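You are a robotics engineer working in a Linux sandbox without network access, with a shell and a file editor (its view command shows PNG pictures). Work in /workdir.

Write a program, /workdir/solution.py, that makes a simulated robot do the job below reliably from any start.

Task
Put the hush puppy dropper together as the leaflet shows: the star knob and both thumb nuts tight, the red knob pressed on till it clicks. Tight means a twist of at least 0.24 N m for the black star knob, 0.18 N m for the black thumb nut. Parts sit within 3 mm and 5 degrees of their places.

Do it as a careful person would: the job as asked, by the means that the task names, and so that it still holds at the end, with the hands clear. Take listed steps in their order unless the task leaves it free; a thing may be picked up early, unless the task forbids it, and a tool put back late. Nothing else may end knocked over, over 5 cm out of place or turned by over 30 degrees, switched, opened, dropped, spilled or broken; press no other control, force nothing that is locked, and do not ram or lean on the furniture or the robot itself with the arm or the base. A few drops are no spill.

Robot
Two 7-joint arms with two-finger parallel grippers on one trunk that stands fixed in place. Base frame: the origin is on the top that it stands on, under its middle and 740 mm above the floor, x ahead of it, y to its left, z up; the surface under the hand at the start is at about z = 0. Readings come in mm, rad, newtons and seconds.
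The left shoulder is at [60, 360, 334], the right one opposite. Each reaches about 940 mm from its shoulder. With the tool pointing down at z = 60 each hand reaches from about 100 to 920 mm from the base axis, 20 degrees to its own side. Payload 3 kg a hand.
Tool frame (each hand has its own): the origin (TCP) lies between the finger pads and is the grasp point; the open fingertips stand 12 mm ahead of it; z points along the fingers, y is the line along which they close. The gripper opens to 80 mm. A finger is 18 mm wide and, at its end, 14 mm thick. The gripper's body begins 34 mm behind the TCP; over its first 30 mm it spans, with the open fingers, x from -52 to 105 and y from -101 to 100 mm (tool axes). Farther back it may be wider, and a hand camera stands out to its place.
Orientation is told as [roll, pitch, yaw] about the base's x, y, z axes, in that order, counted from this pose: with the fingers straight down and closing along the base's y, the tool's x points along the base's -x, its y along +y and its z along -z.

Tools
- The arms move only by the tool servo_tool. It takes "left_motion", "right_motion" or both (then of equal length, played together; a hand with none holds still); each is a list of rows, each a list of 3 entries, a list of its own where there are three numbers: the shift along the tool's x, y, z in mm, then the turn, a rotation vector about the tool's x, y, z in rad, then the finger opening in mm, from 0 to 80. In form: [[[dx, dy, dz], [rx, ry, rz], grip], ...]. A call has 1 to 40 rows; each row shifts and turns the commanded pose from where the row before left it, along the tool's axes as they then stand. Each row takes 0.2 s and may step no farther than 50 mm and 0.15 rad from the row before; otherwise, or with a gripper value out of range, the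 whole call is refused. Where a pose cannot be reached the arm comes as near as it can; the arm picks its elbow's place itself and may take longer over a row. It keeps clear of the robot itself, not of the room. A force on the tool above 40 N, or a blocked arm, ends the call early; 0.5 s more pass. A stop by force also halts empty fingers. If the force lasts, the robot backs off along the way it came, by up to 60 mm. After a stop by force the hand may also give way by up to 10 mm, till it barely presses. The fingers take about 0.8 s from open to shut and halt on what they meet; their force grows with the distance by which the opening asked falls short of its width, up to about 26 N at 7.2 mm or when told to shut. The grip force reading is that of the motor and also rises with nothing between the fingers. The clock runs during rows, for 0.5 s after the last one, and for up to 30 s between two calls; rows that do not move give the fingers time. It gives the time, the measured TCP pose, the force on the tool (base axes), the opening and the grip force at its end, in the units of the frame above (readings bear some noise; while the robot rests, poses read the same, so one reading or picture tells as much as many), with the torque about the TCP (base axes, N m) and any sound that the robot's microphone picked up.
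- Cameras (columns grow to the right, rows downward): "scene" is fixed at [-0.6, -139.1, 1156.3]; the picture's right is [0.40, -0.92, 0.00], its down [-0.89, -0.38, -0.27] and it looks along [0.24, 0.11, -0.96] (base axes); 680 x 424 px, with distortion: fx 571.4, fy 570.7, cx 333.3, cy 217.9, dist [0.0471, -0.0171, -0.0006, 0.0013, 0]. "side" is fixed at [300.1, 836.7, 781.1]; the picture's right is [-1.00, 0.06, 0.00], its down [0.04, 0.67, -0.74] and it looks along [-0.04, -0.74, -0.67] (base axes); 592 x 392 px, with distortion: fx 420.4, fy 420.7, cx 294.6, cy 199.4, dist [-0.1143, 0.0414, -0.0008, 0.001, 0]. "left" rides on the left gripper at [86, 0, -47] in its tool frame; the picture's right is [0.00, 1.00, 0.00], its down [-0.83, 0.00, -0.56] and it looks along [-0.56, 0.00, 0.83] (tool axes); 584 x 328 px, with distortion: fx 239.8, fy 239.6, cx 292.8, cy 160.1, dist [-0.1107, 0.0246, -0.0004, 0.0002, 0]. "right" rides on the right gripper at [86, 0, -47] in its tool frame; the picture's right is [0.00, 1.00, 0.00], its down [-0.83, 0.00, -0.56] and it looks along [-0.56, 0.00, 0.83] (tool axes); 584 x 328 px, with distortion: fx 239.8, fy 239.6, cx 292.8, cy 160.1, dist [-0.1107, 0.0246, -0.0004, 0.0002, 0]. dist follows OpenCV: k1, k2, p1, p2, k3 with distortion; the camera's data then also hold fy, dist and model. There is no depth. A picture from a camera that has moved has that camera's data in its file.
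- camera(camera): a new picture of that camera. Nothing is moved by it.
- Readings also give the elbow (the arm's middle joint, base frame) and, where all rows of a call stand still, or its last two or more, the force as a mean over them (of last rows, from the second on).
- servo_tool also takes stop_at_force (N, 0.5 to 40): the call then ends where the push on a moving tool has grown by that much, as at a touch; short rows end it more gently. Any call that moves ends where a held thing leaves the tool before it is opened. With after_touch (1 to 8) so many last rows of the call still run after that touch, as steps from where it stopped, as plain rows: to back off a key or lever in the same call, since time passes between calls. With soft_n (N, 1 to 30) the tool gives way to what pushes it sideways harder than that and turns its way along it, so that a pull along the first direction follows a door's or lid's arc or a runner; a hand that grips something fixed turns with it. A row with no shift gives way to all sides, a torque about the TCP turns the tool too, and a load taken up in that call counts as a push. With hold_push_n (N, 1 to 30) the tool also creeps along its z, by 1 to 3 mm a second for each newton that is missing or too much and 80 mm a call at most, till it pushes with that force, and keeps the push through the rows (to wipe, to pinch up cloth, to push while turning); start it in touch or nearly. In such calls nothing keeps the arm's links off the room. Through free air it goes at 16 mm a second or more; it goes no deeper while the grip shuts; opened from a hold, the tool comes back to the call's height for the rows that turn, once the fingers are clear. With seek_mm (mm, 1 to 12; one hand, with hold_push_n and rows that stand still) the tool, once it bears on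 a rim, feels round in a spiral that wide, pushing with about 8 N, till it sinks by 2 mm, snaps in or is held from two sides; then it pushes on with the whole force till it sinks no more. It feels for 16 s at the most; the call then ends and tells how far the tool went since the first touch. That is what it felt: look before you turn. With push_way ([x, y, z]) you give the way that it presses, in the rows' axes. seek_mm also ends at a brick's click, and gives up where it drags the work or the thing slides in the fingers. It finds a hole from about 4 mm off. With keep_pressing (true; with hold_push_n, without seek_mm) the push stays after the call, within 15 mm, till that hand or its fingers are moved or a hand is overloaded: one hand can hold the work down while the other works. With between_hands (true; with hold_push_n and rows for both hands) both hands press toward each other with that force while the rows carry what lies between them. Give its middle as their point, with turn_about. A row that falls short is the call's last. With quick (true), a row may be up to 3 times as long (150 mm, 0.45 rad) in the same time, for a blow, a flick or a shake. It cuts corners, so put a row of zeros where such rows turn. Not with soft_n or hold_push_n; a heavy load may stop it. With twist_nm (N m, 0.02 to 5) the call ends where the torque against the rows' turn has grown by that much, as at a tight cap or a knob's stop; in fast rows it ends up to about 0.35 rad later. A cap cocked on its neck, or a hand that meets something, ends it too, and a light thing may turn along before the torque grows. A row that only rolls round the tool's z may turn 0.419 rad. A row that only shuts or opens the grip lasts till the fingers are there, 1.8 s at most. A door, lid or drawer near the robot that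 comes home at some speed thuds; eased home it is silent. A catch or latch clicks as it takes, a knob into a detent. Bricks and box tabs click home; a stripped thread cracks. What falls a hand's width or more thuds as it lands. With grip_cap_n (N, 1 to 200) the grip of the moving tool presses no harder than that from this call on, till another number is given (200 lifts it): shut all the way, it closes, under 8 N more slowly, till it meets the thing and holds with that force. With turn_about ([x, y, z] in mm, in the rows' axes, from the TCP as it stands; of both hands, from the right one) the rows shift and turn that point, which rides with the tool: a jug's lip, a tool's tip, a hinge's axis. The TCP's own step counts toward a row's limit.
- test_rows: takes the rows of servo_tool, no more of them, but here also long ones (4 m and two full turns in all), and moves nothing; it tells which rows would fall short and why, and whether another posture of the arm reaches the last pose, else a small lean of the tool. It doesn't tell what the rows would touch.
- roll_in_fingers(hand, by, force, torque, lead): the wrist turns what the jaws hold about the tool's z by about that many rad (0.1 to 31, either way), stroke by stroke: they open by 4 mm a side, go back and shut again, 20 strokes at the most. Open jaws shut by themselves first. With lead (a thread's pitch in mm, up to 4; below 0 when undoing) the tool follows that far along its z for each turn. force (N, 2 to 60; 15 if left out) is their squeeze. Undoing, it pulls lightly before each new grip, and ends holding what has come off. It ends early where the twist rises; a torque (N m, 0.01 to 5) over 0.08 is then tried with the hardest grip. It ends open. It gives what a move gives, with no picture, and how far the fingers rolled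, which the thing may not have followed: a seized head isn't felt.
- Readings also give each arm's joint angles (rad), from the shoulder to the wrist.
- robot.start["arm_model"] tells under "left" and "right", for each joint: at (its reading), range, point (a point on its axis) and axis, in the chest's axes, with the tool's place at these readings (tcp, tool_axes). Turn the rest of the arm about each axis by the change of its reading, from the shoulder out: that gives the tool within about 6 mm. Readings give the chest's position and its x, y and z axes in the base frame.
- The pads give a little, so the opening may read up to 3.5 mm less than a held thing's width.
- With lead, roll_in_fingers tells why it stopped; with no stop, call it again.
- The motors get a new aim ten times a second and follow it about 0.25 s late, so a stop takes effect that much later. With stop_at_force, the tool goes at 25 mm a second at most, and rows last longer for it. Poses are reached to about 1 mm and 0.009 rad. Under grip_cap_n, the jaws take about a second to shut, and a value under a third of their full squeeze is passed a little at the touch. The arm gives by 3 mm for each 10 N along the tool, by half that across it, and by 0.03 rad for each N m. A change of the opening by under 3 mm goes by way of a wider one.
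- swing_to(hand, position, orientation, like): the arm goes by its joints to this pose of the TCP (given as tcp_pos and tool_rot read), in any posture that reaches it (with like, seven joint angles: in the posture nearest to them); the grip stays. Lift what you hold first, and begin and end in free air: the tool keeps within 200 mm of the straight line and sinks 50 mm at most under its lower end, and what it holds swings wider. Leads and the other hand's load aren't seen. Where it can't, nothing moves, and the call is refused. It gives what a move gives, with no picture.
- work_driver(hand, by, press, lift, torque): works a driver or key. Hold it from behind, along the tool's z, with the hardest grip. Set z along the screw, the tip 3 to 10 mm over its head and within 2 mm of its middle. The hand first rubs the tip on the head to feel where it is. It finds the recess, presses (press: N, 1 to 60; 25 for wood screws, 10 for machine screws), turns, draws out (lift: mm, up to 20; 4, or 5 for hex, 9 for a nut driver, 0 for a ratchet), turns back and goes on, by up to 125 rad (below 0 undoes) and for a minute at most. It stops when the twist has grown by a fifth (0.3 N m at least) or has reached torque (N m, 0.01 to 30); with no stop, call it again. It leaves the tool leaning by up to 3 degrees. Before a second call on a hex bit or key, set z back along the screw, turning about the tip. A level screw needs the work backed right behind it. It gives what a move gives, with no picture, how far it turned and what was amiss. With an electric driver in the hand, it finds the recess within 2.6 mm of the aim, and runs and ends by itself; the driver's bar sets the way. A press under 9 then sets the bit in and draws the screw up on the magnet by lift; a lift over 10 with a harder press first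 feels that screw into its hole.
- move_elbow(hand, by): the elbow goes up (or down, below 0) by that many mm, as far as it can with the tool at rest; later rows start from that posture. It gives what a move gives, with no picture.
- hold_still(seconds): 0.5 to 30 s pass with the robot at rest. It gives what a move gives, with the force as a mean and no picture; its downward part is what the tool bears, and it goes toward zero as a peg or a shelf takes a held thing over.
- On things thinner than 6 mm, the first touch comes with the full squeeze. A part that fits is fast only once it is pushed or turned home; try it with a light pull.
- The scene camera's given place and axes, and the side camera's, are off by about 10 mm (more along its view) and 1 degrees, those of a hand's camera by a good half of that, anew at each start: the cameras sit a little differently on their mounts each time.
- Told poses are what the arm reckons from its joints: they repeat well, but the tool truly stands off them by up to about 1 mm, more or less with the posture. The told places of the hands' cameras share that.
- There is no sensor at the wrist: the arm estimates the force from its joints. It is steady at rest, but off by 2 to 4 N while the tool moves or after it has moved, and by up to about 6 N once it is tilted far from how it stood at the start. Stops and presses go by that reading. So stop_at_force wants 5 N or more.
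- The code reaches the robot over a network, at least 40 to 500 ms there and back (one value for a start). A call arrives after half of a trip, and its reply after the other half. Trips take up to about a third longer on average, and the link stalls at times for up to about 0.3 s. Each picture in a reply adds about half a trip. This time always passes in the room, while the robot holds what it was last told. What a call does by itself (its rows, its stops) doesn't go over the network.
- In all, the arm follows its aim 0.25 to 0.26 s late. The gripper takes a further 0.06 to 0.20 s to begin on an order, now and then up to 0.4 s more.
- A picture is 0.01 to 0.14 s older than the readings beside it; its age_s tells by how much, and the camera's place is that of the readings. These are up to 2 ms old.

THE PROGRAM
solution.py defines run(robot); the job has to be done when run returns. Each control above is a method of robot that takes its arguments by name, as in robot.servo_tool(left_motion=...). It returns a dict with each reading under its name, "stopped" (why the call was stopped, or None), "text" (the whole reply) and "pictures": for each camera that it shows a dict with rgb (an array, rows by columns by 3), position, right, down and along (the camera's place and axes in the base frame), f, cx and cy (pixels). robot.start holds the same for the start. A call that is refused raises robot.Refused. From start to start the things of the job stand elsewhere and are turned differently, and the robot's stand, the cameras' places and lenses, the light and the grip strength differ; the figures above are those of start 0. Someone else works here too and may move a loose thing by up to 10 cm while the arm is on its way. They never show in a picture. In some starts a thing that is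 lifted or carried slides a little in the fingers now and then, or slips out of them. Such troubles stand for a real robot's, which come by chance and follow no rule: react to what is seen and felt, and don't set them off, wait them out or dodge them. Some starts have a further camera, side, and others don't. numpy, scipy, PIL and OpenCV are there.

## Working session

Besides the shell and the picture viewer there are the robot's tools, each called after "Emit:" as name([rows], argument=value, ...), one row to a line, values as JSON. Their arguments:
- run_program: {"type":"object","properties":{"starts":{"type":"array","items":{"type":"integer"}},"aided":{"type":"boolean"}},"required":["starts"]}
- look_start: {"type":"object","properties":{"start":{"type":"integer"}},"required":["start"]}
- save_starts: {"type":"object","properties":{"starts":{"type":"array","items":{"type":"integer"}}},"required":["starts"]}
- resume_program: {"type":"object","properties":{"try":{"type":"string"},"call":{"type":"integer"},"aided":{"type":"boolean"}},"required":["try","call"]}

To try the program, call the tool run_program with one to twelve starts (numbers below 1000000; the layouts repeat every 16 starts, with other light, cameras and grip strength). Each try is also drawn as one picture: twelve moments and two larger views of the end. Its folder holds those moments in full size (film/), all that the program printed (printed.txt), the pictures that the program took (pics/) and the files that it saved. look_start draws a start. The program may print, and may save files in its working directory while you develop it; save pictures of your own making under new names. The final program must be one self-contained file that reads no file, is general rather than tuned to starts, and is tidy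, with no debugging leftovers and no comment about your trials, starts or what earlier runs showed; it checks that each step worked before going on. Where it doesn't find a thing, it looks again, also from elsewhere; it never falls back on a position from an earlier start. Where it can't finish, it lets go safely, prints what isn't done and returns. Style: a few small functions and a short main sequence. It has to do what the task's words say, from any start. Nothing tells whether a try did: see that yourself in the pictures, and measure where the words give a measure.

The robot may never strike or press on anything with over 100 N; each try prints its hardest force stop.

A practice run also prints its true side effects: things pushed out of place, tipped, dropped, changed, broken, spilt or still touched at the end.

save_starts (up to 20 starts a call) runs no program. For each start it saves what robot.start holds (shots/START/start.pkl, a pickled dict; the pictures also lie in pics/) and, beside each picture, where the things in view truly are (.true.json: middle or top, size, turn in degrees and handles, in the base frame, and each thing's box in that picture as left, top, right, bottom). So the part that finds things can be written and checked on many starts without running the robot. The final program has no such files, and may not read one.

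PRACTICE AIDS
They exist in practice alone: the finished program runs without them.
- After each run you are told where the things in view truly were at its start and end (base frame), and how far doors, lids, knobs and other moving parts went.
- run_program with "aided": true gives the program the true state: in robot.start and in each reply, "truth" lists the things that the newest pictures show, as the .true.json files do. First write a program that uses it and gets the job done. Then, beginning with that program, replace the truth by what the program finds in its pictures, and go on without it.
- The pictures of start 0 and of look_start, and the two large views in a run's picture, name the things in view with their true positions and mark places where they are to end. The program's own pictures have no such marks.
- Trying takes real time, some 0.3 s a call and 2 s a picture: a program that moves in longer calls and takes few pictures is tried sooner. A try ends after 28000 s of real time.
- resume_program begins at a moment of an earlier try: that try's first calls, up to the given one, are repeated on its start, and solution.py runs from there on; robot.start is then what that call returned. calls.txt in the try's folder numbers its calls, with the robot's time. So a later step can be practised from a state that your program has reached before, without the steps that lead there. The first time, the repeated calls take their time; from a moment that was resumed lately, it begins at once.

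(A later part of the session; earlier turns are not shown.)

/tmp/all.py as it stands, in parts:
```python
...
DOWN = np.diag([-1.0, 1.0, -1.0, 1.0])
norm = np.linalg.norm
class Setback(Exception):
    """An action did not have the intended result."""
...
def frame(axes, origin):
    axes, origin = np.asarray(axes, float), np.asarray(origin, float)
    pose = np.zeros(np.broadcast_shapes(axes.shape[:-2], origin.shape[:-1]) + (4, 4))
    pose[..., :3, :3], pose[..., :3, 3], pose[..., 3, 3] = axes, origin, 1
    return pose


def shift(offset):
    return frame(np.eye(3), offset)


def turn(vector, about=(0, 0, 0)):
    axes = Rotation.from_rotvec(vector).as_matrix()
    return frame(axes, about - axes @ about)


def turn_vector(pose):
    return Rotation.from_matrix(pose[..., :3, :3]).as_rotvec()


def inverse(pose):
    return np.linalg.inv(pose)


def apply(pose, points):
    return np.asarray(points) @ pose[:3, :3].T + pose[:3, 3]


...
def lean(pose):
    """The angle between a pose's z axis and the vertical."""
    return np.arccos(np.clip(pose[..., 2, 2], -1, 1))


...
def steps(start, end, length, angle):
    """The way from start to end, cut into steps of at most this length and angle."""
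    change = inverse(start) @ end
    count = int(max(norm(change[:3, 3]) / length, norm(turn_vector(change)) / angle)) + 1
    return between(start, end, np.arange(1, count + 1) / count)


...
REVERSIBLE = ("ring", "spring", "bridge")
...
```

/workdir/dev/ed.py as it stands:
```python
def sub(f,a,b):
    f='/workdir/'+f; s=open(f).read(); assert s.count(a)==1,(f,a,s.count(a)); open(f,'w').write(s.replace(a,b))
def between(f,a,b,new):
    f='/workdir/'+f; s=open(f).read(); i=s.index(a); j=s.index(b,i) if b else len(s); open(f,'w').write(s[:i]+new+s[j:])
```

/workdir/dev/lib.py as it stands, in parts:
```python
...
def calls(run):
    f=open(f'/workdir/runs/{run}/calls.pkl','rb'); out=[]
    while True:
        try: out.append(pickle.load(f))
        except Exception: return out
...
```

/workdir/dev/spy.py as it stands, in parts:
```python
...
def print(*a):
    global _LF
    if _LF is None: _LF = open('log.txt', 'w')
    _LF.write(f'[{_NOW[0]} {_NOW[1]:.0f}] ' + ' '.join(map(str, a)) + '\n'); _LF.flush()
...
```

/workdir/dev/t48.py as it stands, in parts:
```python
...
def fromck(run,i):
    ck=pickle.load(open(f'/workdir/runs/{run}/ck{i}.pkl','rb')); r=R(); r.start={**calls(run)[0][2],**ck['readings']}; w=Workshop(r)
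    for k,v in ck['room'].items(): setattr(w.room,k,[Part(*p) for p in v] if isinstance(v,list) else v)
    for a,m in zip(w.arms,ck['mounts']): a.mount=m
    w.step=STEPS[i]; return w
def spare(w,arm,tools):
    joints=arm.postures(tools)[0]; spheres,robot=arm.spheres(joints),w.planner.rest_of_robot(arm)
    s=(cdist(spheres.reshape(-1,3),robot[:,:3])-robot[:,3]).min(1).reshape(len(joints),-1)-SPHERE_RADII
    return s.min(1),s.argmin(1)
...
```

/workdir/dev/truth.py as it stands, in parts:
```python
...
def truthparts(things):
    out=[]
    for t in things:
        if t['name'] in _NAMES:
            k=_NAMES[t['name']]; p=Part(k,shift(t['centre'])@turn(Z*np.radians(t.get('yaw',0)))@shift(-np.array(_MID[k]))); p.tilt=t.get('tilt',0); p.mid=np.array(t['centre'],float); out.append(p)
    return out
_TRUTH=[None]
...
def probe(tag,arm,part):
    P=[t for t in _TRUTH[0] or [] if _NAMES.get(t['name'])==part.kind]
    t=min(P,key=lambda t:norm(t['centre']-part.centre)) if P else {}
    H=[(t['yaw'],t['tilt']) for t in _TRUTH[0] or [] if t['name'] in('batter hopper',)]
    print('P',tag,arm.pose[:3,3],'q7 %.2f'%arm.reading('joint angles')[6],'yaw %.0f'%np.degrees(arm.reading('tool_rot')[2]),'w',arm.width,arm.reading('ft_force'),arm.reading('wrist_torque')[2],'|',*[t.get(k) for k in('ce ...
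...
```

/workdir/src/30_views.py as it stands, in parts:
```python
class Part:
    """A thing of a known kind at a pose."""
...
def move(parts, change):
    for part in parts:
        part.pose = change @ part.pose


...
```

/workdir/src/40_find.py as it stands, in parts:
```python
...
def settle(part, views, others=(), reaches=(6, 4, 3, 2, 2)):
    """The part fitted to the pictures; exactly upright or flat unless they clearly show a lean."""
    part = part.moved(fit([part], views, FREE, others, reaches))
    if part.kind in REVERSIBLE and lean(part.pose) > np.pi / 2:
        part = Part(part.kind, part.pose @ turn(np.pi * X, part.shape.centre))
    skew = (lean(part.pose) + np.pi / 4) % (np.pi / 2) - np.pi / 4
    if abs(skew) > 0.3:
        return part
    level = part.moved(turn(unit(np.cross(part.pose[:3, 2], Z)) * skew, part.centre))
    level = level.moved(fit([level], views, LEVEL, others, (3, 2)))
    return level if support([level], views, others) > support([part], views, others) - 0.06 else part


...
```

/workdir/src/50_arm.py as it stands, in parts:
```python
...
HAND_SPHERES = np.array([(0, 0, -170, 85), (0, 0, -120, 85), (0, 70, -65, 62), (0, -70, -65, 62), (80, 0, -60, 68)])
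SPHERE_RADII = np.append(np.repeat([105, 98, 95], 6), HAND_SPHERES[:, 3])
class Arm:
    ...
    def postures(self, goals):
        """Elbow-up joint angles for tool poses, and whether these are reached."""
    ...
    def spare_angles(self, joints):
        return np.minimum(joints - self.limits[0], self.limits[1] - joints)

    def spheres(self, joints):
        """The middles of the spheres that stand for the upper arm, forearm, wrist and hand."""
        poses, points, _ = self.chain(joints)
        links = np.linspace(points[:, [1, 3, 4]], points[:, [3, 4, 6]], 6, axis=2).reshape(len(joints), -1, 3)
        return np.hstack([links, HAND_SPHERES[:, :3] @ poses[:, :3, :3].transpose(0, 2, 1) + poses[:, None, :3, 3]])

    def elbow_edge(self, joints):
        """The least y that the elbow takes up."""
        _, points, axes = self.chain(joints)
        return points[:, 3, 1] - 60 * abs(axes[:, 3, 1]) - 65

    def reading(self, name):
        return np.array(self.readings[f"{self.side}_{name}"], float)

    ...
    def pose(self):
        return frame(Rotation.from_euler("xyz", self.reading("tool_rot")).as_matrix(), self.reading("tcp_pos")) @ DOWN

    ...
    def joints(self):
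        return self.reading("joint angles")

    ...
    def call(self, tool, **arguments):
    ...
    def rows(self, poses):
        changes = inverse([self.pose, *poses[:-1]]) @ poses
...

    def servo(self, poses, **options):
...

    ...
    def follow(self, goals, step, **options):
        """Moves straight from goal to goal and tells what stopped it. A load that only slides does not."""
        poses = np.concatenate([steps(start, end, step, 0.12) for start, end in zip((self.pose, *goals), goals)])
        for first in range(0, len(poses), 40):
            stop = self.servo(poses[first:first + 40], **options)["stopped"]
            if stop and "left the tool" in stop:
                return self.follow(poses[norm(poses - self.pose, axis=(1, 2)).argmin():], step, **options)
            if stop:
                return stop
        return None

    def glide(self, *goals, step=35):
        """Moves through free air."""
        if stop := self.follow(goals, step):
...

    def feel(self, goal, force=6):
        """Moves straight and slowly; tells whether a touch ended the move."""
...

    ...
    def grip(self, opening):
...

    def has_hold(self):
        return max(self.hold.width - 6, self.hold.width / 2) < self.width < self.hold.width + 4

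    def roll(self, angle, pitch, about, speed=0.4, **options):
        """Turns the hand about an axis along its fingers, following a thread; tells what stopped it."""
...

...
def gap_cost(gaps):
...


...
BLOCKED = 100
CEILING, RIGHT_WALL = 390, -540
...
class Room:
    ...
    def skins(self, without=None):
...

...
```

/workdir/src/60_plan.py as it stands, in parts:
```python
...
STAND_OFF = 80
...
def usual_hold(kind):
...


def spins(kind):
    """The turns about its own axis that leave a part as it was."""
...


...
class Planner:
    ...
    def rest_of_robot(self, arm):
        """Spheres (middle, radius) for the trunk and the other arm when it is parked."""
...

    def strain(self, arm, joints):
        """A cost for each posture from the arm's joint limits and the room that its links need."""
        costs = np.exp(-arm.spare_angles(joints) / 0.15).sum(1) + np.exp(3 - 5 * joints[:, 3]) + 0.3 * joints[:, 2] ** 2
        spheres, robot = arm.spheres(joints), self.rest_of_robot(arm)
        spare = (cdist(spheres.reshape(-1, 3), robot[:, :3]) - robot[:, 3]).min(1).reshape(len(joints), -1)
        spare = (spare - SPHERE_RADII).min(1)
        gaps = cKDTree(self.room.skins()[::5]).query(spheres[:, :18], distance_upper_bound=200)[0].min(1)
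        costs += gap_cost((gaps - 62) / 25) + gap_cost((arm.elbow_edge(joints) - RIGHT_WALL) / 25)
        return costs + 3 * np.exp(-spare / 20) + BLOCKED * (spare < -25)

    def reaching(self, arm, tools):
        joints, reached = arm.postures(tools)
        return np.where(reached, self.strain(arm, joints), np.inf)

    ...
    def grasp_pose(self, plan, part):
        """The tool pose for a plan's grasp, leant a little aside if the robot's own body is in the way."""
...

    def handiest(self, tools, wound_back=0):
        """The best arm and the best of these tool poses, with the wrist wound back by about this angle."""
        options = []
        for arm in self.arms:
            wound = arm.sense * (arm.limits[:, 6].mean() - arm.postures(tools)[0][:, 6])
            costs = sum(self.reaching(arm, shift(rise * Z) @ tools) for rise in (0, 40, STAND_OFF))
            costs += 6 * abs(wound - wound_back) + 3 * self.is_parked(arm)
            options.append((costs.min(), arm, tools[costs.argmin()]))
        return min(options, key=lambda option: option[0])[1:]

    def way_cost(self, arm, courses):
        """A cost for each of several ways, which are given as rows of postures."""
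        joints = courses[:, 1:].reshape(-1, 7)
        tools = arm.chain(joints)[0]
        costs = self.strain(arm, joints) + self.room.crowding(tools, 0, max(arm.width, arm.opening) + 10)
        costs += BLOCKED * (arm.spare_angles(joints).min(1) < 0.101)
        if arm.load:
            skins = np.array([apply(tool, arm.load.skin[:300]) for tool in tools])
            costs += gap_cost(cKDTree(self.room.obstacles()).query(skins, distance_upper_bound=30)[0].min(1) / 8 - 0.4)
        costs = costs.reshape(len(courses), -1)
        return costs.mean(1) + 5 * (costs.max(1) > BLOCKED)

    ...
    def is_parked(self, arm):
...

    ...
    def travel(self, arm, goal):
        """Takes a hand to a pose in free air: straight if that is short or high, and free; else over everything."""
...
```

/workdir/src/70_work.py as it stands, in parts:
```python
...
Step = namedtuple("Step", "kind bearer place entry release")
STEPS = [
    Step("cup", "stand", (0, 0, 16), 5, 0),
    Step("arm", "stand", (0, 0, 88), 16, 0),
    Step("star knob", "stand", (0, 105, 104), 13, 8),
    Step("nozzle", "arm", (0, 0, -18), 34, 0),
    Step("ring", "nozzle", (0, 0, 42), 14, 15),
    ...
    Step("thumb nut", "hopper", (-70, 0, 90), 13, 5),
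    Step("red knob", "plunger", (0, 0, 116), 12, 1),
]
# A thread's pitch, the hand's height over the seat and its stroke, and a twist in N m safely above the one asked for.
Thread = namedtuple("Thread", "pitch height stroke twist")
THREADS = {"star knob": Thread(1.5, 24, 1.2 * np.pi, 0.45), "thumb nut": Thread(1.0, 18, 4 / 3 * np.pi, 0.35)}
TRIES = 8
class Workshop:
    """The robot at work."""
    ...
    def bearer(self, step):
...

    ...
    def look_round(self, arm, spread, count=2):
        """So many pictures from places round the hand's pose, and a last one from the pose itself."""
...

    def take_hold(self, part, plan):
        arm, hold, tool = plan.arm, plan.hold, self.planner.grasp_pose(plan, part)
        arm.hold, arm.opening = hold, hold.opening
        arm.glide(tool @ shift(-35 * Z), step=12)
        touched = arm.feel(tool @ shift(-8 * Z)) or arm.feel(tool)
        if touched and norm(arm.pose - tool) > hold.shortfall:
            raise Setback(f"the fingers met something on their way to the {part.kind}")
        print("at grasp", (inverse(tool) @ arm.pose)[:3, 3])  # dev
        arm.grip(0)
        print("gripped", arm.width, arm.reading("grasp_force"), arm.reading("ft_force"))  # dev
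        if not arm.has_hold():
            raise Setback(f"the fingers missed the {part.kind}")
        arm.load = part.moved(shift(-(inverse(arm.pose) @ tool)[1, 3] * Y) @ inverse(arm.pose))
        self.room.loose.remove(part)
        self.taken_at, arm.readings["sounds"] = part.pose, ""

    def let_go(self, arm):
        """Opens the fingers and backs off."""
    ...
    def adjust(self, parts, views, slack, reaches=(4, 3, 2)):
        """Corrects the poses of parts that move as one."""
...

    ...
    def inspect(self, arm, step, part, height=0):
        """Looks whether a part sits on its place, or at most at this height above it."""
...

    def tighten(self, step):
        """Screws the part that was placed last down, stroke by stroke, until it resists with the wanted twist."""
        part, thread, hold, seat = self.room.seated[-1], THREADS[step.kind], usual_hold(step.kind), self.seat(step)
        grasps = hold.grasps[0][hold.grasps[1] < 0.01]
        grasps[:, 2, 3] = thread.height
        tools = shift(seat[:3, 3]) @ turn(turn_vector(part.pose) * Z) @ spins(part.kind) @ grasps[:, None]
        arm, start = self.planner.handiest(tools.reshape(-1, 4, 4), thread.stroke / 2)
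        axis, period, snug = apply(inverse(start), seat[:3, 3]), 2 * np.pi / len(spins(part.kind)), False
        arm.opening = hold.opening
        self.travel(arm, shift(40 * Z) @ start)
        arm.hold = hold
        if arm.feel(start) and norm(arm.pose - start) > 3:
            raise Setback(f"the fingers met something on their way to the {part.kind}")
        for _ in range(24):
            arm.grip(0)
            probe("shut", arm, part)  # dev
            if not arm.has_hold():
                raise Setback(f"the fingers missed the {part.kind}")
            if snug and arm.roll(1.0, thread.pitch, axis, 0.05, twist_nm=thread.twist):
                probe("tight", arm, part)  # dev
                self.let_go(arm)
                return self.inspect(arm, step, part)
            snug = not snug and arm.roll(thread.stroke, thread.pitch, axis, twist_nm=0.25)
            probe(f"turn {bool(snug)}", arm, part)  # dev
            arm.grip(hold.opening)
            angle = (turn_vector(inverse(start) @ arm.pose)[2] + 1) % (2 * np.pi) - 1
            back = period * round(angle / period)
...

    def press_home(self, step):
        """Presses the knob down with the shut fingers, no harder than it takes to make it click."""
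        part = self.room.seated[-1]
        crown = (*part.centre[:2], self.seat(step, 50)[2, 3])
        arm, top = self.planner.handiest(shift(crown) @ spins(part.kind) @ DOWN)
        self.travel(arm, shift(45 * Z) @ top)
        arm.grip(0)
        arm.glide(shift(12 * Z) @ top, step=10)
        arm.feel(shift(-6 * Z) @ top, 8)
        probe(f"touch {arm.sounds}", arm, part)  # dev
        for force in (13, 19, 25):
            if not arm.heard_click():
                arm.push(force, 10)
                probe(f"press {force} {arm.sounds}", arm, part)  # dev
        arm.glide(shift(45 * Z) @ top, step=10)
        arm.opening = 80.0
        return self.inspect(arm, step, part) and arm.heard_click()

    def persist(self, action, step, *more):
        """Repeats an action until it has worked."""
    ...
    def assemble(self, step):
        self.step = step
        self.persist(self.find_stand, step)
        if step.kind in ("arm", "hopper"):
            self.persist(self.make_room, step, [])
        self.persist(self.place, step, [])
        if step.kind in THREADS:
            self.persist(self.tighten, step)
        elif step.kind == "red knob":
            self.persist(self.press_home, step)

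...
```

```bash
cd /workdir && rm -rf dev/old/src_023 && cp -r src dev/old/src_023 && cat dev/ed.py && cat > /tmp/e.py <<'E'
exec(open('/workdir/dev/ed.py').read())
sub('src/40_find.py','''    if part.kind in REVERSIBLE and lean(part.pose) > np.pi / 2:
        part = Part(part.kind, part.pose @ turn(np.pi * X, part.shape.centre))
''','')
W='src/70_work.py'
sub(W,'Step("red knob", "plunger", (0, 0, 116), 12, 1)','Step("red knob", "bridge", (0, 0, 24), 12, 1)')
sub(W,'''    def take_hold(self, part, plan):
        arm, hold, tool = plan.arm, plan.hold, self.planner.grasp_pose(plan, part)
        arm.hold, arm.opening = hold, hold.opening
        arm.glide(tool @ shift(-35 * Z), step=12)
        touched = arm.feel(tool @ shift(-8 * Z)) or arm.feel(tool)
        if touched and norm(arm.pose - tool) > hold.shortfall:
            raise Setback(f"the fingers met something on their way to the {part.kind}")
        print("at grasp", (inverse(tool) @ arm.pose)[:3, 3])  # dev
        arm.grip(0)
        print("gripped", arm.width, arm.reading("grasp_force"), arm.reading("ft_force"))  # dev
        if not arm.has_hold():
            raise Setback(f"the fingers missed the {part.kind}")
''','''    def take_hold(self, part, plan):
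        arm, tool = plan.arm, self.planner.grasp_pose(plan, part)
        arm.straddle(plan.hold, tool)
        arm.shut()
        print("gripped", arm.width, arm.reading("grasp_force"), arm.reading("ft_force"))  # dev
''')
sub(W,'''        arm.hold = hold
        if arm.feel(start) and norm(arm.pose - start) > 3:
            raise Setback(f"the fingers met something on their way to the {part.kind}")
        for _ in range(24):
            arm.grip(0)
            probe("shut", arm, part)  # dev
            if not arm.has_hold():
                raise Setback(f"the fingers missed the {part.kind}")
''','''        arm.straddle(hold, start)
        for _ in range(24):
            arm.shut()
            probe("shut", arm, part)  # dev
''')
A='src/50_arm.py'
sub(A,'''    def has_hold(self):
        return max(self.hold.width - 6, self.hold.width / 2) < self.width < self.hold.width + 4
''','''    def straddle(self, hold, tool):
        """Brings the open fingers to both sides of a part."""
        self.hold, self.opening = hold, hold.opening
        self.glide(tool @ shift(-35 * Z), step=12)
        touched = self.feel(tool @ shift(-8 * Z)) or self.feel(tool)
        if touched and norm(self.pose - tool) > hold.shortfall:
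            raise Setback(f"the fingers met something on their way to the {hold.kind}")

    def shut(self):
        self.grip(0)
        if not max(self.hold.width - 6, self.hold.width / 2) < self.width < self.hold.width + 4:
            raise Setback(f"the fingers missed the {self.hold.kind}")
''')
E
python3 /tmp/e.py; grep -n has_hold src/* dev/*.py | head
cat > dev/x_sq.py <<'E'
RESUME = '/workdir/runs/023_start43/ck11.pkl'
LIMIT = 9000
def _truth_now():
    T = {p.kind: p for p in truthparts(_TRUTH[0])}; S = inverse(T['stand'].pose)
    yaw = lambda k: np.degrees(np.arctan((S @ T[k].pose)[1, 0] / (S @ T[k].pose)[0, 0])).round()
    Y_ = {t['name']: t['yaw'] for t in _TRUTH[0] if 'yaw' in t}
    return f"stand {T['stand'].mid[:2]} {Y_['dropper stand']} arm {yaw('arm')} nozzle {apply(S, T['nozzle'].mid)[0]:.1f} hopper {apply(S, T['hopper'].mid)[0]:.1f} yaw {yaw('hopper')} tilt {T['hopper'].tilt} bridge {apply(S, T['bridge'].mid)[0]:.1f} yaw {yaw('bridge')} star {Y_['black star knob']}"
def _exp(self, step):
    stand, bridge, hold = self.room.seated[0], self.bearer(STEPS[-1]), usual_hold("bridge")
    swinging = [part for part in self.room.seated if part.kind not in ("stand", "cup", "star knob")]
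    for goal, extra in ((5, 0), (0, 0), (-5, 0.03), (0, 0.03), (4, 0.03), (0, 0.03), (-3, 0.06), (0, 0.06), (3, 0.06), (0, 0.0), (None, 0)):
        arm, tool = self.planner.handiest(bridge.pose @ spins("bridge") @ shift(13 * Z) @ DOWN)
        grasp = inverse(bridge.pose) @ tool
        self.travel(arm, shift(STAND_OFF * Z) @ tool)
        views = self.look_round(arm, 60)
        for parts in ([stand], swinging):
            self.adjust(parts, views, (5, 5, 1e-3, 1e-4, 1e-4, 0.05), (8, 5, 3, 2))
        offset = (inverse(stand.pose) @ bridge.pose)[0, 3]
        print('Q offset %.1f' % offset, _truth_now())
        if goal is None: break
        arm.straddle(hold, bridge.pose @ grasp); arm.shut()
        print('Q   shut', arm.reading('ft_force'), _truth_now())
        swing = turn((goal - offset) / 105 * Z, apply(stand.pose, 105 * Y)); end = swing @ arm.pose; p0 = arm.pose
        over = turn(np.sign(goal - offset) * extra * Z, end[:3, 3]) @ end
        arm.servo(np.array([*between(arm.pose, over, np.linspace(0.1, 1, 10)), *[over] * 5]))
        print('Q   goal', goal, extra, 'moved', (inverse(stand.pose)[:3, :3] @ (arm.pose - p0)[:3, 3]), arm.reading('ft_force'), arm.reading('wrist_torque'), _truth_now())
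        if extra:
            arm.servo(np.array([*between(arm.pose, end, np.linspace(0.2, 1, 5))]))
            print('Q   back', _truth_now())
        move(swinging, swing)
        self.let_go(arm)
    # self-collision probing
    out = []
    for arm in self.arms:
        self.planner.travel(arm, shift((330, 120, 380)) @ turn((-0.7, 1.0)[arm.side == 'right'] * Z) @ DOWN)
        for x, y, z in ((212, 176, 224), (230, 160, 224), (250, 150, 224), (270, 140, 224), (200, 210, 224), (260, 280, 224), (300, 290, 224), (200, 220, 128), (230, 260, 128), (260, 300, 128), (140, 60, 128), (160, 0, 224), (140, 60, 224), (200, -180, 224), (230, -260, 128)):
            for sign in (1, -1):
                first = frame(arm.pose[:3, :3], (x, y, z))
                for k in range(0, 18, 1):
                    g = first @ turn(sign * k * 0.15 * Z)
                    if sign < 0 and k == 0 or k % 2: continue
                    text = arm.call("test_rows", **{f"{arm.side}_motion": arm.rows([frame(g[:3, :3], arm.pose[:3, 3]), g])})["text"]
                    out.append((arm.side, g, text))
    _pk.dump(out, open('probe.pkl', 'wb'))
Workshop.assemble = _exp
E
./build.sh dev dev/x_sq.py
```

```text
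def sub(f,a,b):
    f='/workdir/'+f; s=open(f).read(); assert s.count(a)==1,(f,a,s.count(a)); open(f,'w').write(s.replace(a,b))
def between(f,a,b,new):
    f='/workdir/'+f; s=open(f).read(); i=s.index(a); j=s.index(b,i) if b else len(s); open(f,'w').write(s[:i]+new+s[j:])
1840 solution.py
```

Emit:
resume_program(try="023_start43", call=1043, aided=true)

```text
start 43: the program ran to its end; ended at 1878 s after 743 calls; force stops 0; side effects: none; picture: runs/024_start43/film.png
truly, at the start (base frame, mm): dropper stand middle [374.0, 145.0, 59.0], turned -91.0 degrees; white drip cup middle [226.0, 32.0, 21.0], turned 167.0 degrees; hopper arm middle [259.0, 311.0, 30.0], turned -94.0 degrees; white nozzle middle [128.0, -179.0, 28.0], turned 107.0 degrees; red sealing ring middle [360.0, -80.0, 19.0], turned -90.0 degrees; batter hopper middle [453.0, 319.0, 60.0], turned 87.0 degrees; valve plunger middle [445.0, 0.0, 72.0], turned -90.0 degrees; valve spring middle [95.0, 27.0, 16.0], turned 0.0 degrees; teal bridge middle [310.0, -85.0, 21.0], turned -90.0 degrees; black star knob middle [421.0, -72.0, 22.0], turned 10.0 degrees; black thumb nut middle [346.0, -278.0, 7.0], turned -175.0 degrees; black thumb nut middle [137.0, -261.0, 7.0], turned 137.0 degrees; red lift knob middle [277.0, -205.0, 27.0], turned 96.0 degrees; dropper leaflet middle [608.0, -72.0, 133.0], turned -92.0 degrees; yellow parts board middle [345.0, 369.0, 4.0], turned -91.0 degrees; blue napkin middle [480.0, -443.0, 25.0], its own corners [[474.0, -481.0, 5.0], [546.0, -498.0, 11.0], [532.0, -482.0, 34.0], [450.0, -382.0, 5.0]], 23% lying open
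truly, at the end (base frame, mm): dropper stand middle [374.0, 146.0, 59.0], turned -91.0 degrees; white drip cup middle [340.0, 146.0, 29.0], turned -70.0 degrees; hopper arm middle [388.0, 145.0, 110.0], turned -90.0 degrees; white nozzle middle [340.0, 145.0, 98.0], turned 13.0 degrees; red sealing ring middle [339.0, 146.0, 114.0], turned -135.0 degrees; batter hopper middle [339.0, 145.0, 168.0], turned 89.0 degrees; valve plunger middle [340.0, 145.0, 168.0], turned 49.0 degrees; valve spring middle [340.0, 145.0, 180.0], turned -157.0 degrees; teal bridge middle [339.0, 145.0, 202.0], turned -90.0 degrees; black star knob middle [444.0, 145.0, 118.0], turned -1.0 degrees; black thumb nut middle [338.0, 76.0, 214.0], turned 43.0 degrees; black thumb nut middle [340.0, 214.0, 214.0], turned 50.0 degrees; red lift knob middle [278.0, -205.0, 27.0], turned 96.0 degrees; red napkin middle [296.0, -440.0, 26.0], its own corners [[309.0, -447.0, 14.0], [371.0, -493.0, 14.0], [275.0, -428.0, 43.0], [189.0, -378.0, 1.0]], 30% lying open; blue napkin middle [480.0, -443.0, 25.0], its own corners [[474.0, -481.0, 5.0], [546.0, -498.0, 11.0], [532.0, -482.0, 34.0], [450.0, -382.0, 5.0]], 23% lying open; white linen tray middle [400.0, -462.0, 13.0], turned 0.0 degrees
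```

```bash
cd /workdir; grep -e "\] Q" -e Setb -e Trace -e STOP -e NOTE runs/024_start43/log.txt | sed 's/  */ /g; s/\[ /[/g; s/ \]/]/g; s/stand \[374. 14[56].\] -91.0//' | cut -d' ' -f3- | cut -c1-190; python3 - <<'E'
import pickle,collections,re
P=pickle.load(open('/workdir/runs/024_start43/probe.pkl','rb'))
print(collections.Counter(re.sub(r'[-\d.]+','#',t)[:230] for _,_,t in P).most_common(8))
E
```

```text
Q offset -2.0  arm 0.0 nozzle -0.4 hopper -0.4 yaw 0.0 tilt 0 bridge -0.4 yaw 0.0 star -1.0
Q shut [-0.2 1.5 1.]  arm 0.0 nozzle -0.4 hopper -1.4 yaw 0.0 tilt 0 bridge -0.4 yaw 0.0 star -1.0
Q goal 5 0 moved [6. -0.11 -0.2] [-1. 3.8 0.9] [-0.04 0.21 -0.09]  arm 2.0 nozzle 5.6 hopper 5.6 yaw 4.0 tilt 0 bridge 5.6 yaw 4.0 star -1.0
Q offset 4.2  arm 2.0 nozzle 5.6 hopper 5.6 yaw 4.0 tilt 0 bridge 5.6 yaw 4.0 star -1.0
Q shut [-1.1 0.7 0.6]  arm 2.0 nozzle 5.6 hopper 5.6 yaw 3.0 tilt 0 bridge 5.6 yaw 4.0 star -1.0
Q goal 0 0 moved [-3.6 -0.05 -0.3] [0.7 -2.3 0.2] [-0.11 -0.16 -0.11]  arm 1.0 nozzle 2.6 hopper 1.6 yaw 1.0 tilt 0 bridge 1.6 yaw 2.0 star -1.0
Q offset 0.6  arm 1.0 nozzle 2.6 hopper 1.6 yaw 1.0 tilt 0 bridge 1.6 yaw 2.0 star -1.0
Q shut [1.6 -0.4 1.5]  arm 1.0 nozzle 2.6 hopper 1.6 yaw 1.0 tilt 0 bridge 1.6 yaw 1.0 star -1.0
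Q goal -5 0.03 moved [-6. -0.09 -0.3] [-1.2 -0.4 -0.4] [0.01 -0.36 0.34]  arm -2.0 nozzle -3.4 hopper -4.4 yaw -3.0 tilt 0 bridge -4.4 yaw -3.0 star -1.0
Q back  arm -2.0 nozzle -3.4 hopper -4.4 yaw -2.0 tilt 0 bridge -3.4 yaw -2.0 star -1.0
Q offset -4.7  arm -2.0 nozzle -3.4 hopper -3.4 yaw -2.0 tilt 0 bridge -3.4 yaw -2.0 star -1.0
Q shut [0.6 1.5 0.3]  arm -2.0 nozzle -3.4 hopper -3.4 yaw -3.0 tilt 0 bridge -3.4 yaw -2.0 star -1.0
Q goal 0 0.03 moved [4.7 -0.14 -0.] [-0.8 1.4 -0.2] [-0.15 0.03 -0.23]  arm 0.0 nozzle 0.6 hopper 0.6 yaw 1.0 tilt 0 bridge 1.6 yaw 2.0 star -1.0
Q back  arm 0.0 nozzle 0.6 hopper 0.6 yaw 0.0 tilt 0 bridge 0.6 yaw 1.0 star -1.0
Q offset -0.1  arm 0.0 nozzle 0.6 hopper 0.6 yaw 0.0 tilt 0 bridge 0.6 yaw 1.0 star -1.0
Q shut [-0.5 1.6 0.8]  arm 0.0 nozzle 0.6 hopper 0.6 yaw 0.0 tilt 0 bridge 0.6 yaw 1.0 star -1.0
Q goal 4 0.03 moved [4.5 0.06 0.2] [0. 1.2 -0.3] [-0.32 -0.07 -0.28]  arm 2.0 nozzle 5.6 hopper 5.6 yaw 4.0 tilt 0 bridge 5.6 yaw 4.0 star -1.0
Q back  arm 2.0 nozzle 5.6 hopper 4.6 yaw 3.0 tilt 0 bridge 5.6 yaw 3.0 star -1.0
Q offset 4.0  arm 2.0 nozzle 5.6 hopper 4.6 yaw 3.0 tilt 0 bridge 4.6 yaw 3.0 star -1.0
Q shut [0.8 -0.2 1.2]  arm 2.0 nozzle 5.6 hopper 4.6 yaw 2.0 tilt 0 bridge 4.6 yaw 3.0 star -1.0
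Q goal 0 0.03 moved [-4.1 0.14 -0.2] [-0.6 1.1 0.6] [0.06 -0.28 0.17]  arm 0.0 nozzle 0.6 hopper 0.6 yaw -1.0 tilt 0 bridge 0.6 yaw 0.0 star -1.0
Q back  arm 0.0 nozzle 0.6 hopper 0.6 yaw -1.0 tilt 0 bridge 0.6 yaw 0.0 star -1.0
Q offset -0.5  arm 0.0 nozzle 0.6 hopper 0.6 yaw -1.0 tilt 0 bridge 0.6 yaw 0.0 star -1.0
Q shut [-1.2 -0.2 -0.2]  arm 0.0 nozzle 0.6 hopper 0.6 yaw -1.0 tilt 0 bridge 0.6 yaw 0.0 star -1.0
Q goal -3 0.06 moved [-3.9 -0.05 -0.2] [-0.2 4.6 1.2] [0.17 -0.32 0.58]  arm -2.0 nozzle -3.4 hopper -3.4 yaw -4.0 tilt 0 bridge -3.4 yaw -3.0 star -1.0
Q back  arm -2.0 nozzle -2.4 hopper -1.4 yaw -3.0 tilt 1 bridge -1.4 yaw -3.0 star -1.0
Q offset -3.6  arm -2.0 nozzle -2.4 hopper -2.4 yaw -3.0 tilt 0 bridge -2.4 yaw -3.0 star -1.0
Q shut [1.6 1.1 0.5]  arm -2.0 nozzle -2.4 hopper -2.4 yaw -3.0 tilt 0 bridge -2.4 yaw -3.0 star -1.0
Q goal 0 0.06 moved [4.2 -0.14 -0.1] [0.6 1.7 -0.7] [-0.17 0.11 -0.28]  arm 1.0 nozzle 1.6 hopper 1.6 yaw 2.0 tilt 0 bridge 1.6 yaw 2.0 star -1.0
Q back  arm 1.0 nozzle 1.6 hopper 1.6 yaw 0.0 tilt 0 bridge 1.6 yaw 0.0 star -1.0
Q offset 0.6  arm 1.0 nozzle 1.6 hopper 1.6 yaw 0.0 tilt 0 bridge 1.6 yaw 0.0 star -1.0
Q shut [-0.2 0.3 0.3]  arm 1.0 nozzle 1.6 hopper 1.6 yaw 0.0 tilt 0 bridge 1.6 yaw 0.0 star -1.0
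Q goal 3 0.06 moved [2.8 0.24 -0.] [1.1 0.3 1.2] [-0.18 0. -0.47]  arm 2.0 nozzle 4.6 hopper 4.6 yaw 4.0 tilt 0 bridge 4.6 yaw 4.0 star -1.0
Q back  arm 2.0 nozzle 3.6 hopper 3.6 yaw 2.0 tilt 0 bridge 3.6 yaw 2.0 star -1.0
Q offset 2.6  arm 2.0 nozzle 3.6 hopper 3.6 yaw 2.0 tilt 0 bridge 3.6 yaw 2.0 star -1.0
Q shut [0.5 2.3 1.]  arm 2.0 nozzle 3.6 hopper 3.6 yaw 1.0 tilt 0 bridge 3.6 yaw 2.0 star -1.0
Q goal 0 0.0 moved [-2.5 -0.03 0.2] [-0.3 -2.5 0.1] [-0.21 -0.25 -0.16]  arm 1.0 nozzle 1.6 hopper 1.6 yaw 0.0 tilt 0 bridge 1.6 yaw 1.0 star -1.0
Q offset 0.2  arm 1.0 nozzle 1.6 hopper 1.6 yaw 0.0 tilt 0 bridge 1.6 yaw 1.0 star -1.0
[('every row is in reach', 329), ('right hand would fall short: row # (row #: the arm would meet the other arm; short by # mm and # rad; no clear posture reaches the last pose from here; it does with the tool turned by [#, #, #] rad about the base axes)', 35), ('left hand would fall short: row # (row #: joint #, # at its end (# is at the shoulder); short by # mm and # rad; another posture of the arm reaches the last pose)', 33), ('left hand would fall short: row # (row #: joint #, # at its end (# is at the shoulder); short by # mm and # rad; no clear posture reaches the last pose from here; it does with the tool turned by [#, #, #] rad about the base axes)', 25), ("left hand would fall short: row # (row #: the arm would meet the robot's body; short by # mm and # rad; another posture of the arm reaches the last pose)", 24), ('right hand would fall short: row # (row #: joint #, # at its end (# is at the shoulder); short by # mm and # rad; another posture of the arm reaches the last pose)', 17), ('right hand would fall short: row # (row #: the arm would meet the other arm; short by # mm and # rad; another posture of the arm reaches the last pose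)', 9), ('right hand would fall short: row # (row #: joint #, # at its end (# is at the shoulder); short by # mm and # rad; no clear posture reaches the last pose from here; it does with the tool turned by [#, #, #] rad about the base axes)', 9)]
```

```bash
cd /workdir && export OMP_NUM_THREADS=1 OPENBLAS_NUM_THREADS=1; cat > dev/t65.py <<'E'
__name__='x'; exec(open('/workdir/dev/t48.py').read())
w=fromck('023_start43',11); P=pickle.load(open('/workdir/runs/024_start43/probe.pkl','rb'))
from itertools import groupby
for (side,pos),G in groupby(P,key=lambda p:(p[0],tuple(p[1][:3,3].round().astype(int).tolist()))):
    arm=w.arms[side=='right']; row=[]
    for _,g,t in G:
        s,i=spare(w,arm,g[None]); code='.' if 'every' in t else 'O' if 'other arm' in t else 'B' if 'body' in t else 'S' if 'itself' in t else 'j'
        own=(norm(apply(g,HAND_SPHERES[:,:3])[:,:2]-arm.points[0,:2],axis=1)-HAND_SPHERES[:,3]-78).min()
        row.append((np.degrees(np.arctan2(-g[1,0],-g[0,0])),code,min(s[0],own,99)))
    print(side[0],*pos,*['%s%.0f'%r[1:] for r in sorted(row)])
print([round(r[0]) for r in sorted(row)])
E
python3 dev/t65.py
```

```text
l 212 176 224 .48 .35 .29 .32 .43 .40 .23 .14 .15 .26 .44 .40 .31 .29 .37 .51 .70
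l 230 160 224 .72 .59 .53 .55 .66 .64 .47 .38 .38 .48 .66 .64 .55 .53 .60 .74 .92
l 250 150 224 .94 .80 .74 .75 .85 .87 .69 .59 .58 .67 .84 .86 .76 .74 .79 .92 .99
l 270 140 224 .99 .99 .95 .96 .99 .99 .91 .80 .79 .87 .99 .99 .97 .94 .99 .99 .99
l 200 210 224 j19 j4 j-4 j-3 j7 j13 B-6 B-18 j-20 j-10 j8 j10 j-1 j-4 j2 j15 j34
l 260 280 224 j53 j37 B20 B9 j6 j12 j25 B12 B-4 B-10 j-6 j9 j28 j13 j6 j8 j18
l 300 290 224 .87 .77 .59 .46 .40 .43 .54 .51 .34 .25 .26 .37 .56 .51 .42 .41 .48
l 200 220 128 B14 B-2 B-11 B-11 B-1 B9 B-11 B-25 j-27 j-18 j-1 j5 j-7 j-12 j-7 j-7 j25
l 230 260 128 j30 j11 j-4 j-12 j-10 j0 j5 j-15 j-27 j-27 j-17 j2 j2 j-9 j-12 j-6 j-14
l 260 300 128 B46 B37 B18 B5 B-1 B3 B14 B11 B-7 B-16 j-15 j-3 j17 j11 j1 j-0 j8
l 140 60 128 .84 .84 .81 .65 .52 .44 .43 .49 .58 .41 .30 .26 .32 .42 .58 .47 B42
l 160 0 224 .91 .91 .91 .82 .69 .63 .67 .79 .75 .58 .49 .50 .62 .81 .74 .65 B64
l 140 60 224 .90 .90 .90 .88 .70 .57 .52 .56 .69 .63 .45 .37 .39 .52 .72 .62 .53
l 200 -180 224 .19 .28 .28 .28 .28 .28 .16 .3 .-3 .1 .12 .9 .-7 .-15 .-10 B-3 B15
l 230 -260 128 .11 .11 .11 .11 .11 .4 .-8 .-12 .-6 .8 .-5 .-21 .-28 O-24 O-8 B11 B-4
r 212 176 224 O16 B9 .2 .-5 .1 .17 .23 O12 O8 O12 .24 .39 .39 .39 .39 .39 .31
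r 230 160 224 .40 .34 .29 .17 .23 .39 .47 .35 .31 .35 .46 .63 .63 .63 .63 .63 .54
r 250 150 224 .61 .57 .37 .37 .42 .56 .68 .56 .51 .54 .65 .81 .83 .83 .83 .83 .76
r 270 140 224 .82 .81 .57 .57 .62 .75 .90 .77 .72 .74 .84 .99 .99 .99 .99 .99 .98
r 200 210 224 O-13 B-19 O-31 O-38 O-32 .-17 O-5 O-18 O-24 O-21 O-10 .5 .5 .5 .5 .5 O3
r 260 280 224 .16 B-1 O1 O-19 O-28 O-27 O-16 .2 .-3 O-13 O-14 O-7 O7 .16 .16 .16 .16
r 300 290 224 .50 B27 O18 .18 .7 .5 .12 .28 .34 .22 .19 .23 .35 .50 .50 .50 .50
r 200 220 128 .3 B-5 O-21 .-28 .-22 .-7 .11 .-4 O-11 .-9 .2 .11 .11 .11 .11 .11 .11
r 230 260 128 .10 B10 O-8 O-24 .-28 .-21 .-5 .8 .-6 O-12 .-8 .3 .10 .10 .10 .10 .10
r 260 300 128 O19 O10 O20 O-1 O-14 O-16 O-7 O10 O16 O4 O-0 O5 O18 O19 O19 O19 O19
r 140 60 128 .64 B29 .27 .39 .45 .29 .15 .9 .14 .28 .46 .33 .26 .28 .38 .53 .64
r 160 0 224 .91 .65 .73 .81 .62 .50 .48 .57 .74 .79 .67 .63 .69 .82 .91 .91 .91
r 140 60 224 .63 B53 .53 .51 .63 .51 .39 .37 .47 .63 .63 .56 .52 .58 .63 .63 .63
r 200 -180 224 j54 j43 j27 j19 j19 j28 j36 j17 j5 j3 j11 j28 j34 j22 j18 j23 j36
r 230 -260 128 j34 j-6 j-12 j-10 j2 j2 j-17 j-28 j-27 j-15 j4 j0 j-10 j-12 j-5 j10 j30
[-165, -80, -63, -46, -29, -12, 6, 23, 40, 57, 74, 92, 109, 126, 143, 160, 178]
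```

```bash
cd /workdir && export OMP_NUM_THREADS=1 OPENBLAS_NUM_THREADS=1; python3 - <<'E'
exec(open('/workdir/dev/lib.py').read())
C=calls('024_start43'); last=None
for i,(n,k,r) in enumerate(C[:260]):
    if n=='camera':
        T={(t['name'],t['centre'][1]>140 and 'nut' in t['name']):t['yaw'] for t in r['truth'] if 'yaw' in t}
        h=T.get(('batter hopper',False)); now=[T.get(('black thumb nut',s),999)-h for s in(False,True)]
        if now!=last: print(i,now,end='; ')
        last=now
E
cat > /tmp/e.py <<'E'
exec(open('/workdir/dev/ed.py').read())
P='src/60_plan.py'
between(P,'    def strain(self, arm, joints):','    def reaching(','''    def spare_room(self, arm, joints):
        """For each posture: how far the arm stays from the rest of the robot."""
        robot = self.rest_of_robot(arm)
        gaps = (cdist(arm.spheres(joints).reshape(-1, 3), robot[:, :3]) - robot[:, 3]).min(1)
        return (gaps.reshape(len(joints), -1) - SPHERE_RADII).min(1)

    def strain(self, arm, joints):
        """A cost for each posture from the arm's joint limits and the room that its links need."""
        costs = np.exp(-arm.spare_angles(joints) / 0.15).sum(1) + np.exp(3 - 5 * joints[:, 3]) + 0.3 * joints[:, 2] ** 2
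        links, spare = arm.spheres(joints)[:, :18], self.spare_room(arm, joints)
        gaps = cKDTree(self.room.skins()[::5]).query(links, distance_upper_bound=200)[0].min(1)
        costs += gap_cost((gaps - 62) / 25) + gap_cost((arm.elbow_edge(joints) - RIGHT_WALL) / 25)
        return costs + 3 * np.exp(-spare / 20) + BLOCKED * (spare < -25)

''')
between(P,'    def handiest(self','    def way_cost(','''    def free_share(self, arm, joints, stroke):
        """For each posture: the share of a stroke of the wrist that is likely to be free."""
        rolled = (joints[:, None] + np.linspace(0, arm.sense * stroke * np.eye(7)[6], 16)).reshape(-1, 7)
        chances = expit((self.spare_room(arm, rolled) - 5) / 5) * expit((arm.spare_angles(rolled)[:, 6] - 0.3) / 0.1)
        return chances.reshape(len(joints), -1).cumprod(1).mean(1)

    def handiest(self, tools, stroke=0, avoid=()):
        """The best arm and the best of these tool poses from which to roll the wrist by this angle."""
        options = []
        for arm in self.arms:
            costs = sum(self.reaching(arm, shift(rise * Z) @ tools) for rise in (0, 40, STAND_OFF))
            costs += 3 * self.is_parked(arm) - 16 * self.free_share(arm, arm.postures(tools)[0], stroke)
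            costs += sum(6 * (norm(tools - tool, axis=(1, 2)) < 1) for failed, tool in avoid if failed is arm)
            options.append((costs.min(), arm, tools[costs.argmin()]))
        return min(options, key=lambda option: option[0])[1:]

''')
W='src/70_work.py'
between(W,'    def tighten(self','    def press_home(','''    def tighten(self, step, avoid):
        """Screws the part that was placed last down, stroke by stroke, until it resists with the wanted twist."""
        part, thread, hold, seat = self.room.seated[-1], THREADS[step.kind], usual_hold(step.kind), self.seat(step)
        grasps = hold.grasps[0][hold.grasps[1] < 0.01]
        grasps[:, 2, 3] = thread.height
        tools = shift(seat[:3, 3]) @ turn(turn_vector(part.pose) * Z) @ spins(part.kind) @ grasps[:, None]
        arm, start = self.planner.handiest(tools.reshape(-1, 4, 4), thread.stroke, avoid)
        axis, period, snug = apply(inverse(start), seat[:3, 3]), 2 * np.pi / len(spins(part.kind)), False
        # The reading of the twist is rough, so more is asked for than is needed; less so if the pads keep slipping.
        twist = thread.twist * np.interp(len(avoid), (1, 4), (1.9, 1.45))
        avoid.append((arm, start))
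        arm.opening = hold.opening
        self.travel(arm, shift(40 * Z) @ start)
        arm.straddle(hold, start)
        for _ in range(24):
            arm.shut()
            probe("shut", arm, part)  # dev
            if snug and arm.roll(1.0, thread.pitch, axis, 0.05, twist_nm=twist):
                probe("tight", arm, part)  # dev
                self.let_go(arm)
                return self.inspect(arm, step, part)
            snug = not snug and arm.roll(thread.stroke, thread.pitch, axis, twist_nm=0.25)
            probe(f"turn {bool(snug)}", arm, part)  # dev
            arm.grip(hold.opening)
            angle = (turn_vector(inverse(start) @ arm.pose)[2] + 1) % (2 * np.pi) - 1
            if not snug and angle < 0.9 - period / 2:
                raise Setback(f"the hand has no room to turn the {part.kind}")
            back = period * round(angle / period)
            arm.roll(-back, thread.pitch, axis)
            arm.glide(start @ turn((angle - back) * Z, axis))
        raise Setback(f"the {part.kind} does not get tight")

    def square_up(self, step):
        """Takes hold of the bridge and swings the arm, which has play on its peg, over the middle of the stand."""
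        stand, bridge, hold = self.room.seated[0], self.bearer(step), usual_hold("bridge")
        swinging = [part for part in self.room.seated if part.kind not in ("stand", "cup", "star knob")]
        arm, tool = self.planner.handiest(bridge.pose @ spins("bridge") @ shift(13 * Z) @ DOWN)
        grasp = inverse(bridge.pose) @ tool
        self.travel(arm, shift(STAND_OFF * Z) @ tool)
        for tolerance in (1.3, 1.8, 2.4, 3):
            views = self.look_round(arm, 60)
            for parts in ([stand], swinging):
                self.adjust(parts, views, (5, 5, 1e-3, 1e-4, 1e-4, 0.05), (8, 5, 3, 2))
            offset = (inverse(stand.pose) @ bridge.pose)[0, 3]
            print("Q offset %.1f" % offset, truth_now())  # dev
            if abs(offset) < tolerance:
                return True
            swing = turn(-offset / 105 * Z, apply(stand.pose, 105 * Y))
            arm.straddle(hold, bridge.pose @ grasp)
            arm.shut()
            # Turning a little too far at first takes up the play of the hopper on its pins.
            arm.glide(swing @ arm.pose @ turn(0.03 * np.sign(offset) * Z), swing @ arm.pose, step=0.5)
            self.let_go(arm)
            move(swinging, swing)
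        return False

''')
sub(W,'''# A thread's pitch, the hand's height over the seat and its stroke, and a twist in N m safely above the one asked for.''','''# A thread's pitch, the hand's height over the seat and its stroke, and the twist in N m that counts as tight.''')
sub(W,'1.2 * np.pi, 0.45)','1.2 * np.pi, 0.24)'); sub(W,'4 / 3 * np.pi, 0.35)','4 / 3 * np.pi, 0.18)')
sub(W,'''            self.persist(self.make_room, step, [])
''','''            self.persist(self.make_room, step, [])
        elif step.kind == "red knob":
            self.persist(self.square_up, step)
''')
sub(W,'self.persist(self.tighten, step)','self.persist(self.tighten, step, [])')
A='src/50_arm.py'
sub(A,'''        poses = np.concatenate([steps(start, end, step, 0.12) for start, end in zip((self.pose, *goals), goals)])''',
'''        stretches = zip((self.pose, *goals), goals)
        poses = np.concatenate([steps(start, end, step, min(step / 60, 0.12)) for start, end in stretches])''')
E
python3 /tmp/e.py; cat >> dev/truth.py <<'E'
def truth_now():
    try:
        T = {p.kind: p for p in truthparts(_TRUTH[0])}; S = inverse(T['stand'].pose)
        yaw = lambda k: np.degrees(np.arctan((S @ T[k].pose)[1, 0] / (S @ T[k].pose)[0, 0])).round()
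        return f"| arm {yaw('arm')} nozzle {apply(S, T['nozzle'].mid)[0]:.1f} hopper {apply(S, T['hopper'].mid)[0]:.1f} yaw {yaw('hopper')} bridge {apply(S, T['bridge'].mid)[0]:.1f}"
    except Exception: return ''
E
cat dev/fake.py
```

```text
9 [-47.0, -40.0]; 87 [-46.0, -39.0]; 107 [-47.0, -40.0]; 127 [-46.0, -39.0]; 147 [-47.0, -40.0]; 206 [-46.0, -39.0]; # kinematic end-to-end test without pictures: fake.py RUNS
NOMAIN=1
exec(open('/workdir/dev/plan.py').read())
class Fake:
    class Refused(Exception): pass
    def __init__(s,w): s.w=w; s.A={a.side:a for a in w.arms}; s.t=0; s.worst=[]
    def put(s,h,P,g=None,q=None):
        a=s.A[h]; q=a.postures(P[None])[0] if q is None else [q]; r={f'{h}_tcp_pos':P[:3,3],f'{h}_tool_rot':Rotation.from_matrix((P@DOWN)[:3,:3]).as_euler('xyz'),f'{h}_joint angles':q[0],'stopped':None,'text':''}
        if g is not None: r[f'{h}_gripper_width']=max(g,a.hold.width if a.hold else 0)
        return r
    def servo_tool(s,**k):
        h='left' if 'left_motion' in k else 'right'; a=s.A[h]; P=a.pose; W=[P]
        for d,r,g in k[h+'_motion']:
            assert norm(d)<=50 and (norm(r)<=.15 or abs(r[2])<=.419 and norm(r[:2])==0); P=P@shift(d)@turn(r); W.append(P)
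        s.t+=.2*len(W)+.9; Q=a.track(np.array(W)[None],a.joints)[0]; s.check(a,W,Q); return s.put(h,P,g,Q[-1])
    def check(s,a,W,Q):
        W=np.array(W)[1:]; Q=Q[1:]; st=s.w.planner.strain(a,Q); e=a.elbow_edge(Q).min(); sp=a.spare_angles(Q).min(0); err=norm((a.chain(Q)[0]-W)[:,:3,3],axis=1).max()
        if st.max()>=BLOCKED or sp.min()<.101 or err>3: s.worst.append(f"strain {a.side} {W[st.argmax(),:3,3].round()} {st.max():.0f} edge {e:.0f} q{sp.argmin()+1} {sp.min():.2f} err {err:.0f}")
    def swing_to(s,hand,position,orientation,like):
        P=frame(Rotation.from_euler('xyz',orientation).as_matrix(),position)@DOWN; s.t+=2.5; a=s.A[hand]; Q=np.linspace(a.joints,like,15); W=a.chain(Q)[0]; s.check(a,W,Q)
        if (d:=np.ptp(W[:,:3,3],axis=0)).max()>60: s.worst.append(f"swing strays {d.round()}")
        return s.put(hand,P,None,np.array(like))
    def test_rows(s,**k): assert len(list(k.values())[0])<=40; return {'text':'every row is in reach'}
def fakeshop(run):
    w=shop(run); f=Fake(w)
    for a in w.arms: a.robot=f; a.look=lambda:None
    w.look_round=lambda *a:[None]; Arm.measure_load=w.measure_assembly=lambda *a:None
    def inspect(arm,step,part,hi=0): 
        seats=w.seat(step)@spins(part.kind); part.pose=seats[norm(seats-part.pose,axis=(1,2)).argmin()]; return True
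    w.inspect=inspect; w.tighten=w.press_home=lambda *a:True
    go=w.let_go
    def let_go(arm):
        had=arm.load; go(arm)
        if had and 0.05<lean((p:=w.room.loose[0]).pose)<0.9:
            p.pose=shift((*p.centre[:2],p.skin[:,2].min()-.5))
    w.let_go=let_go
    feel=Arm.feel
    return w,f
settle=lambda part,*a:part; likeness=lambda *a:1; versus=lambda p:''
Arm.feel=lambda s,goal,force=6:bool(s.follow([shift((4 if force==5 else 3)*Z)@goal if s.load else goal],25))
def show(*a):
    t=' '.join(map(str,a))
    if t.startswith('choose') and float(a[3].split()[1])>7 or t.startswith('cruise') and float(a[3])>3 or t.startswith(("Setback","A view","make room")): builtins.print('  ',t[:150])
if __name__=='__main__' and 'NOFAKE' not in globals():
  for run in sys.argv[1:]:
    w,f=fakeshop(run); T=time.time(); print=show; builtins.print(run)
    for a in w.arms: a.readings.update(f.put(a.side,view_pose(*SURVEY[a.side][-1]) if a.side=='right' else PARKS['left']))
    for step in STEPS:
        TRIES=5
        try: w.assemble(step)
        except Setback as e:
            builtins.print('   FAILED',step.kind); w.room.seated.append(Part(step.kind,w.seat(step)))
            if any(a.load for a in w.arms):
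                for a in w.arms: a.load=a.hold=None
            else: w.room.loose.remove(next(p for p in w.room.loose if p.kind==step.kind))
        if f.worst: builtins.print('  ',step.kind,f.worst[:2]); f.worst=[]
    builtins.print('   sim %.0f cpu %.0f'%(f.t,time.time()-T))
```

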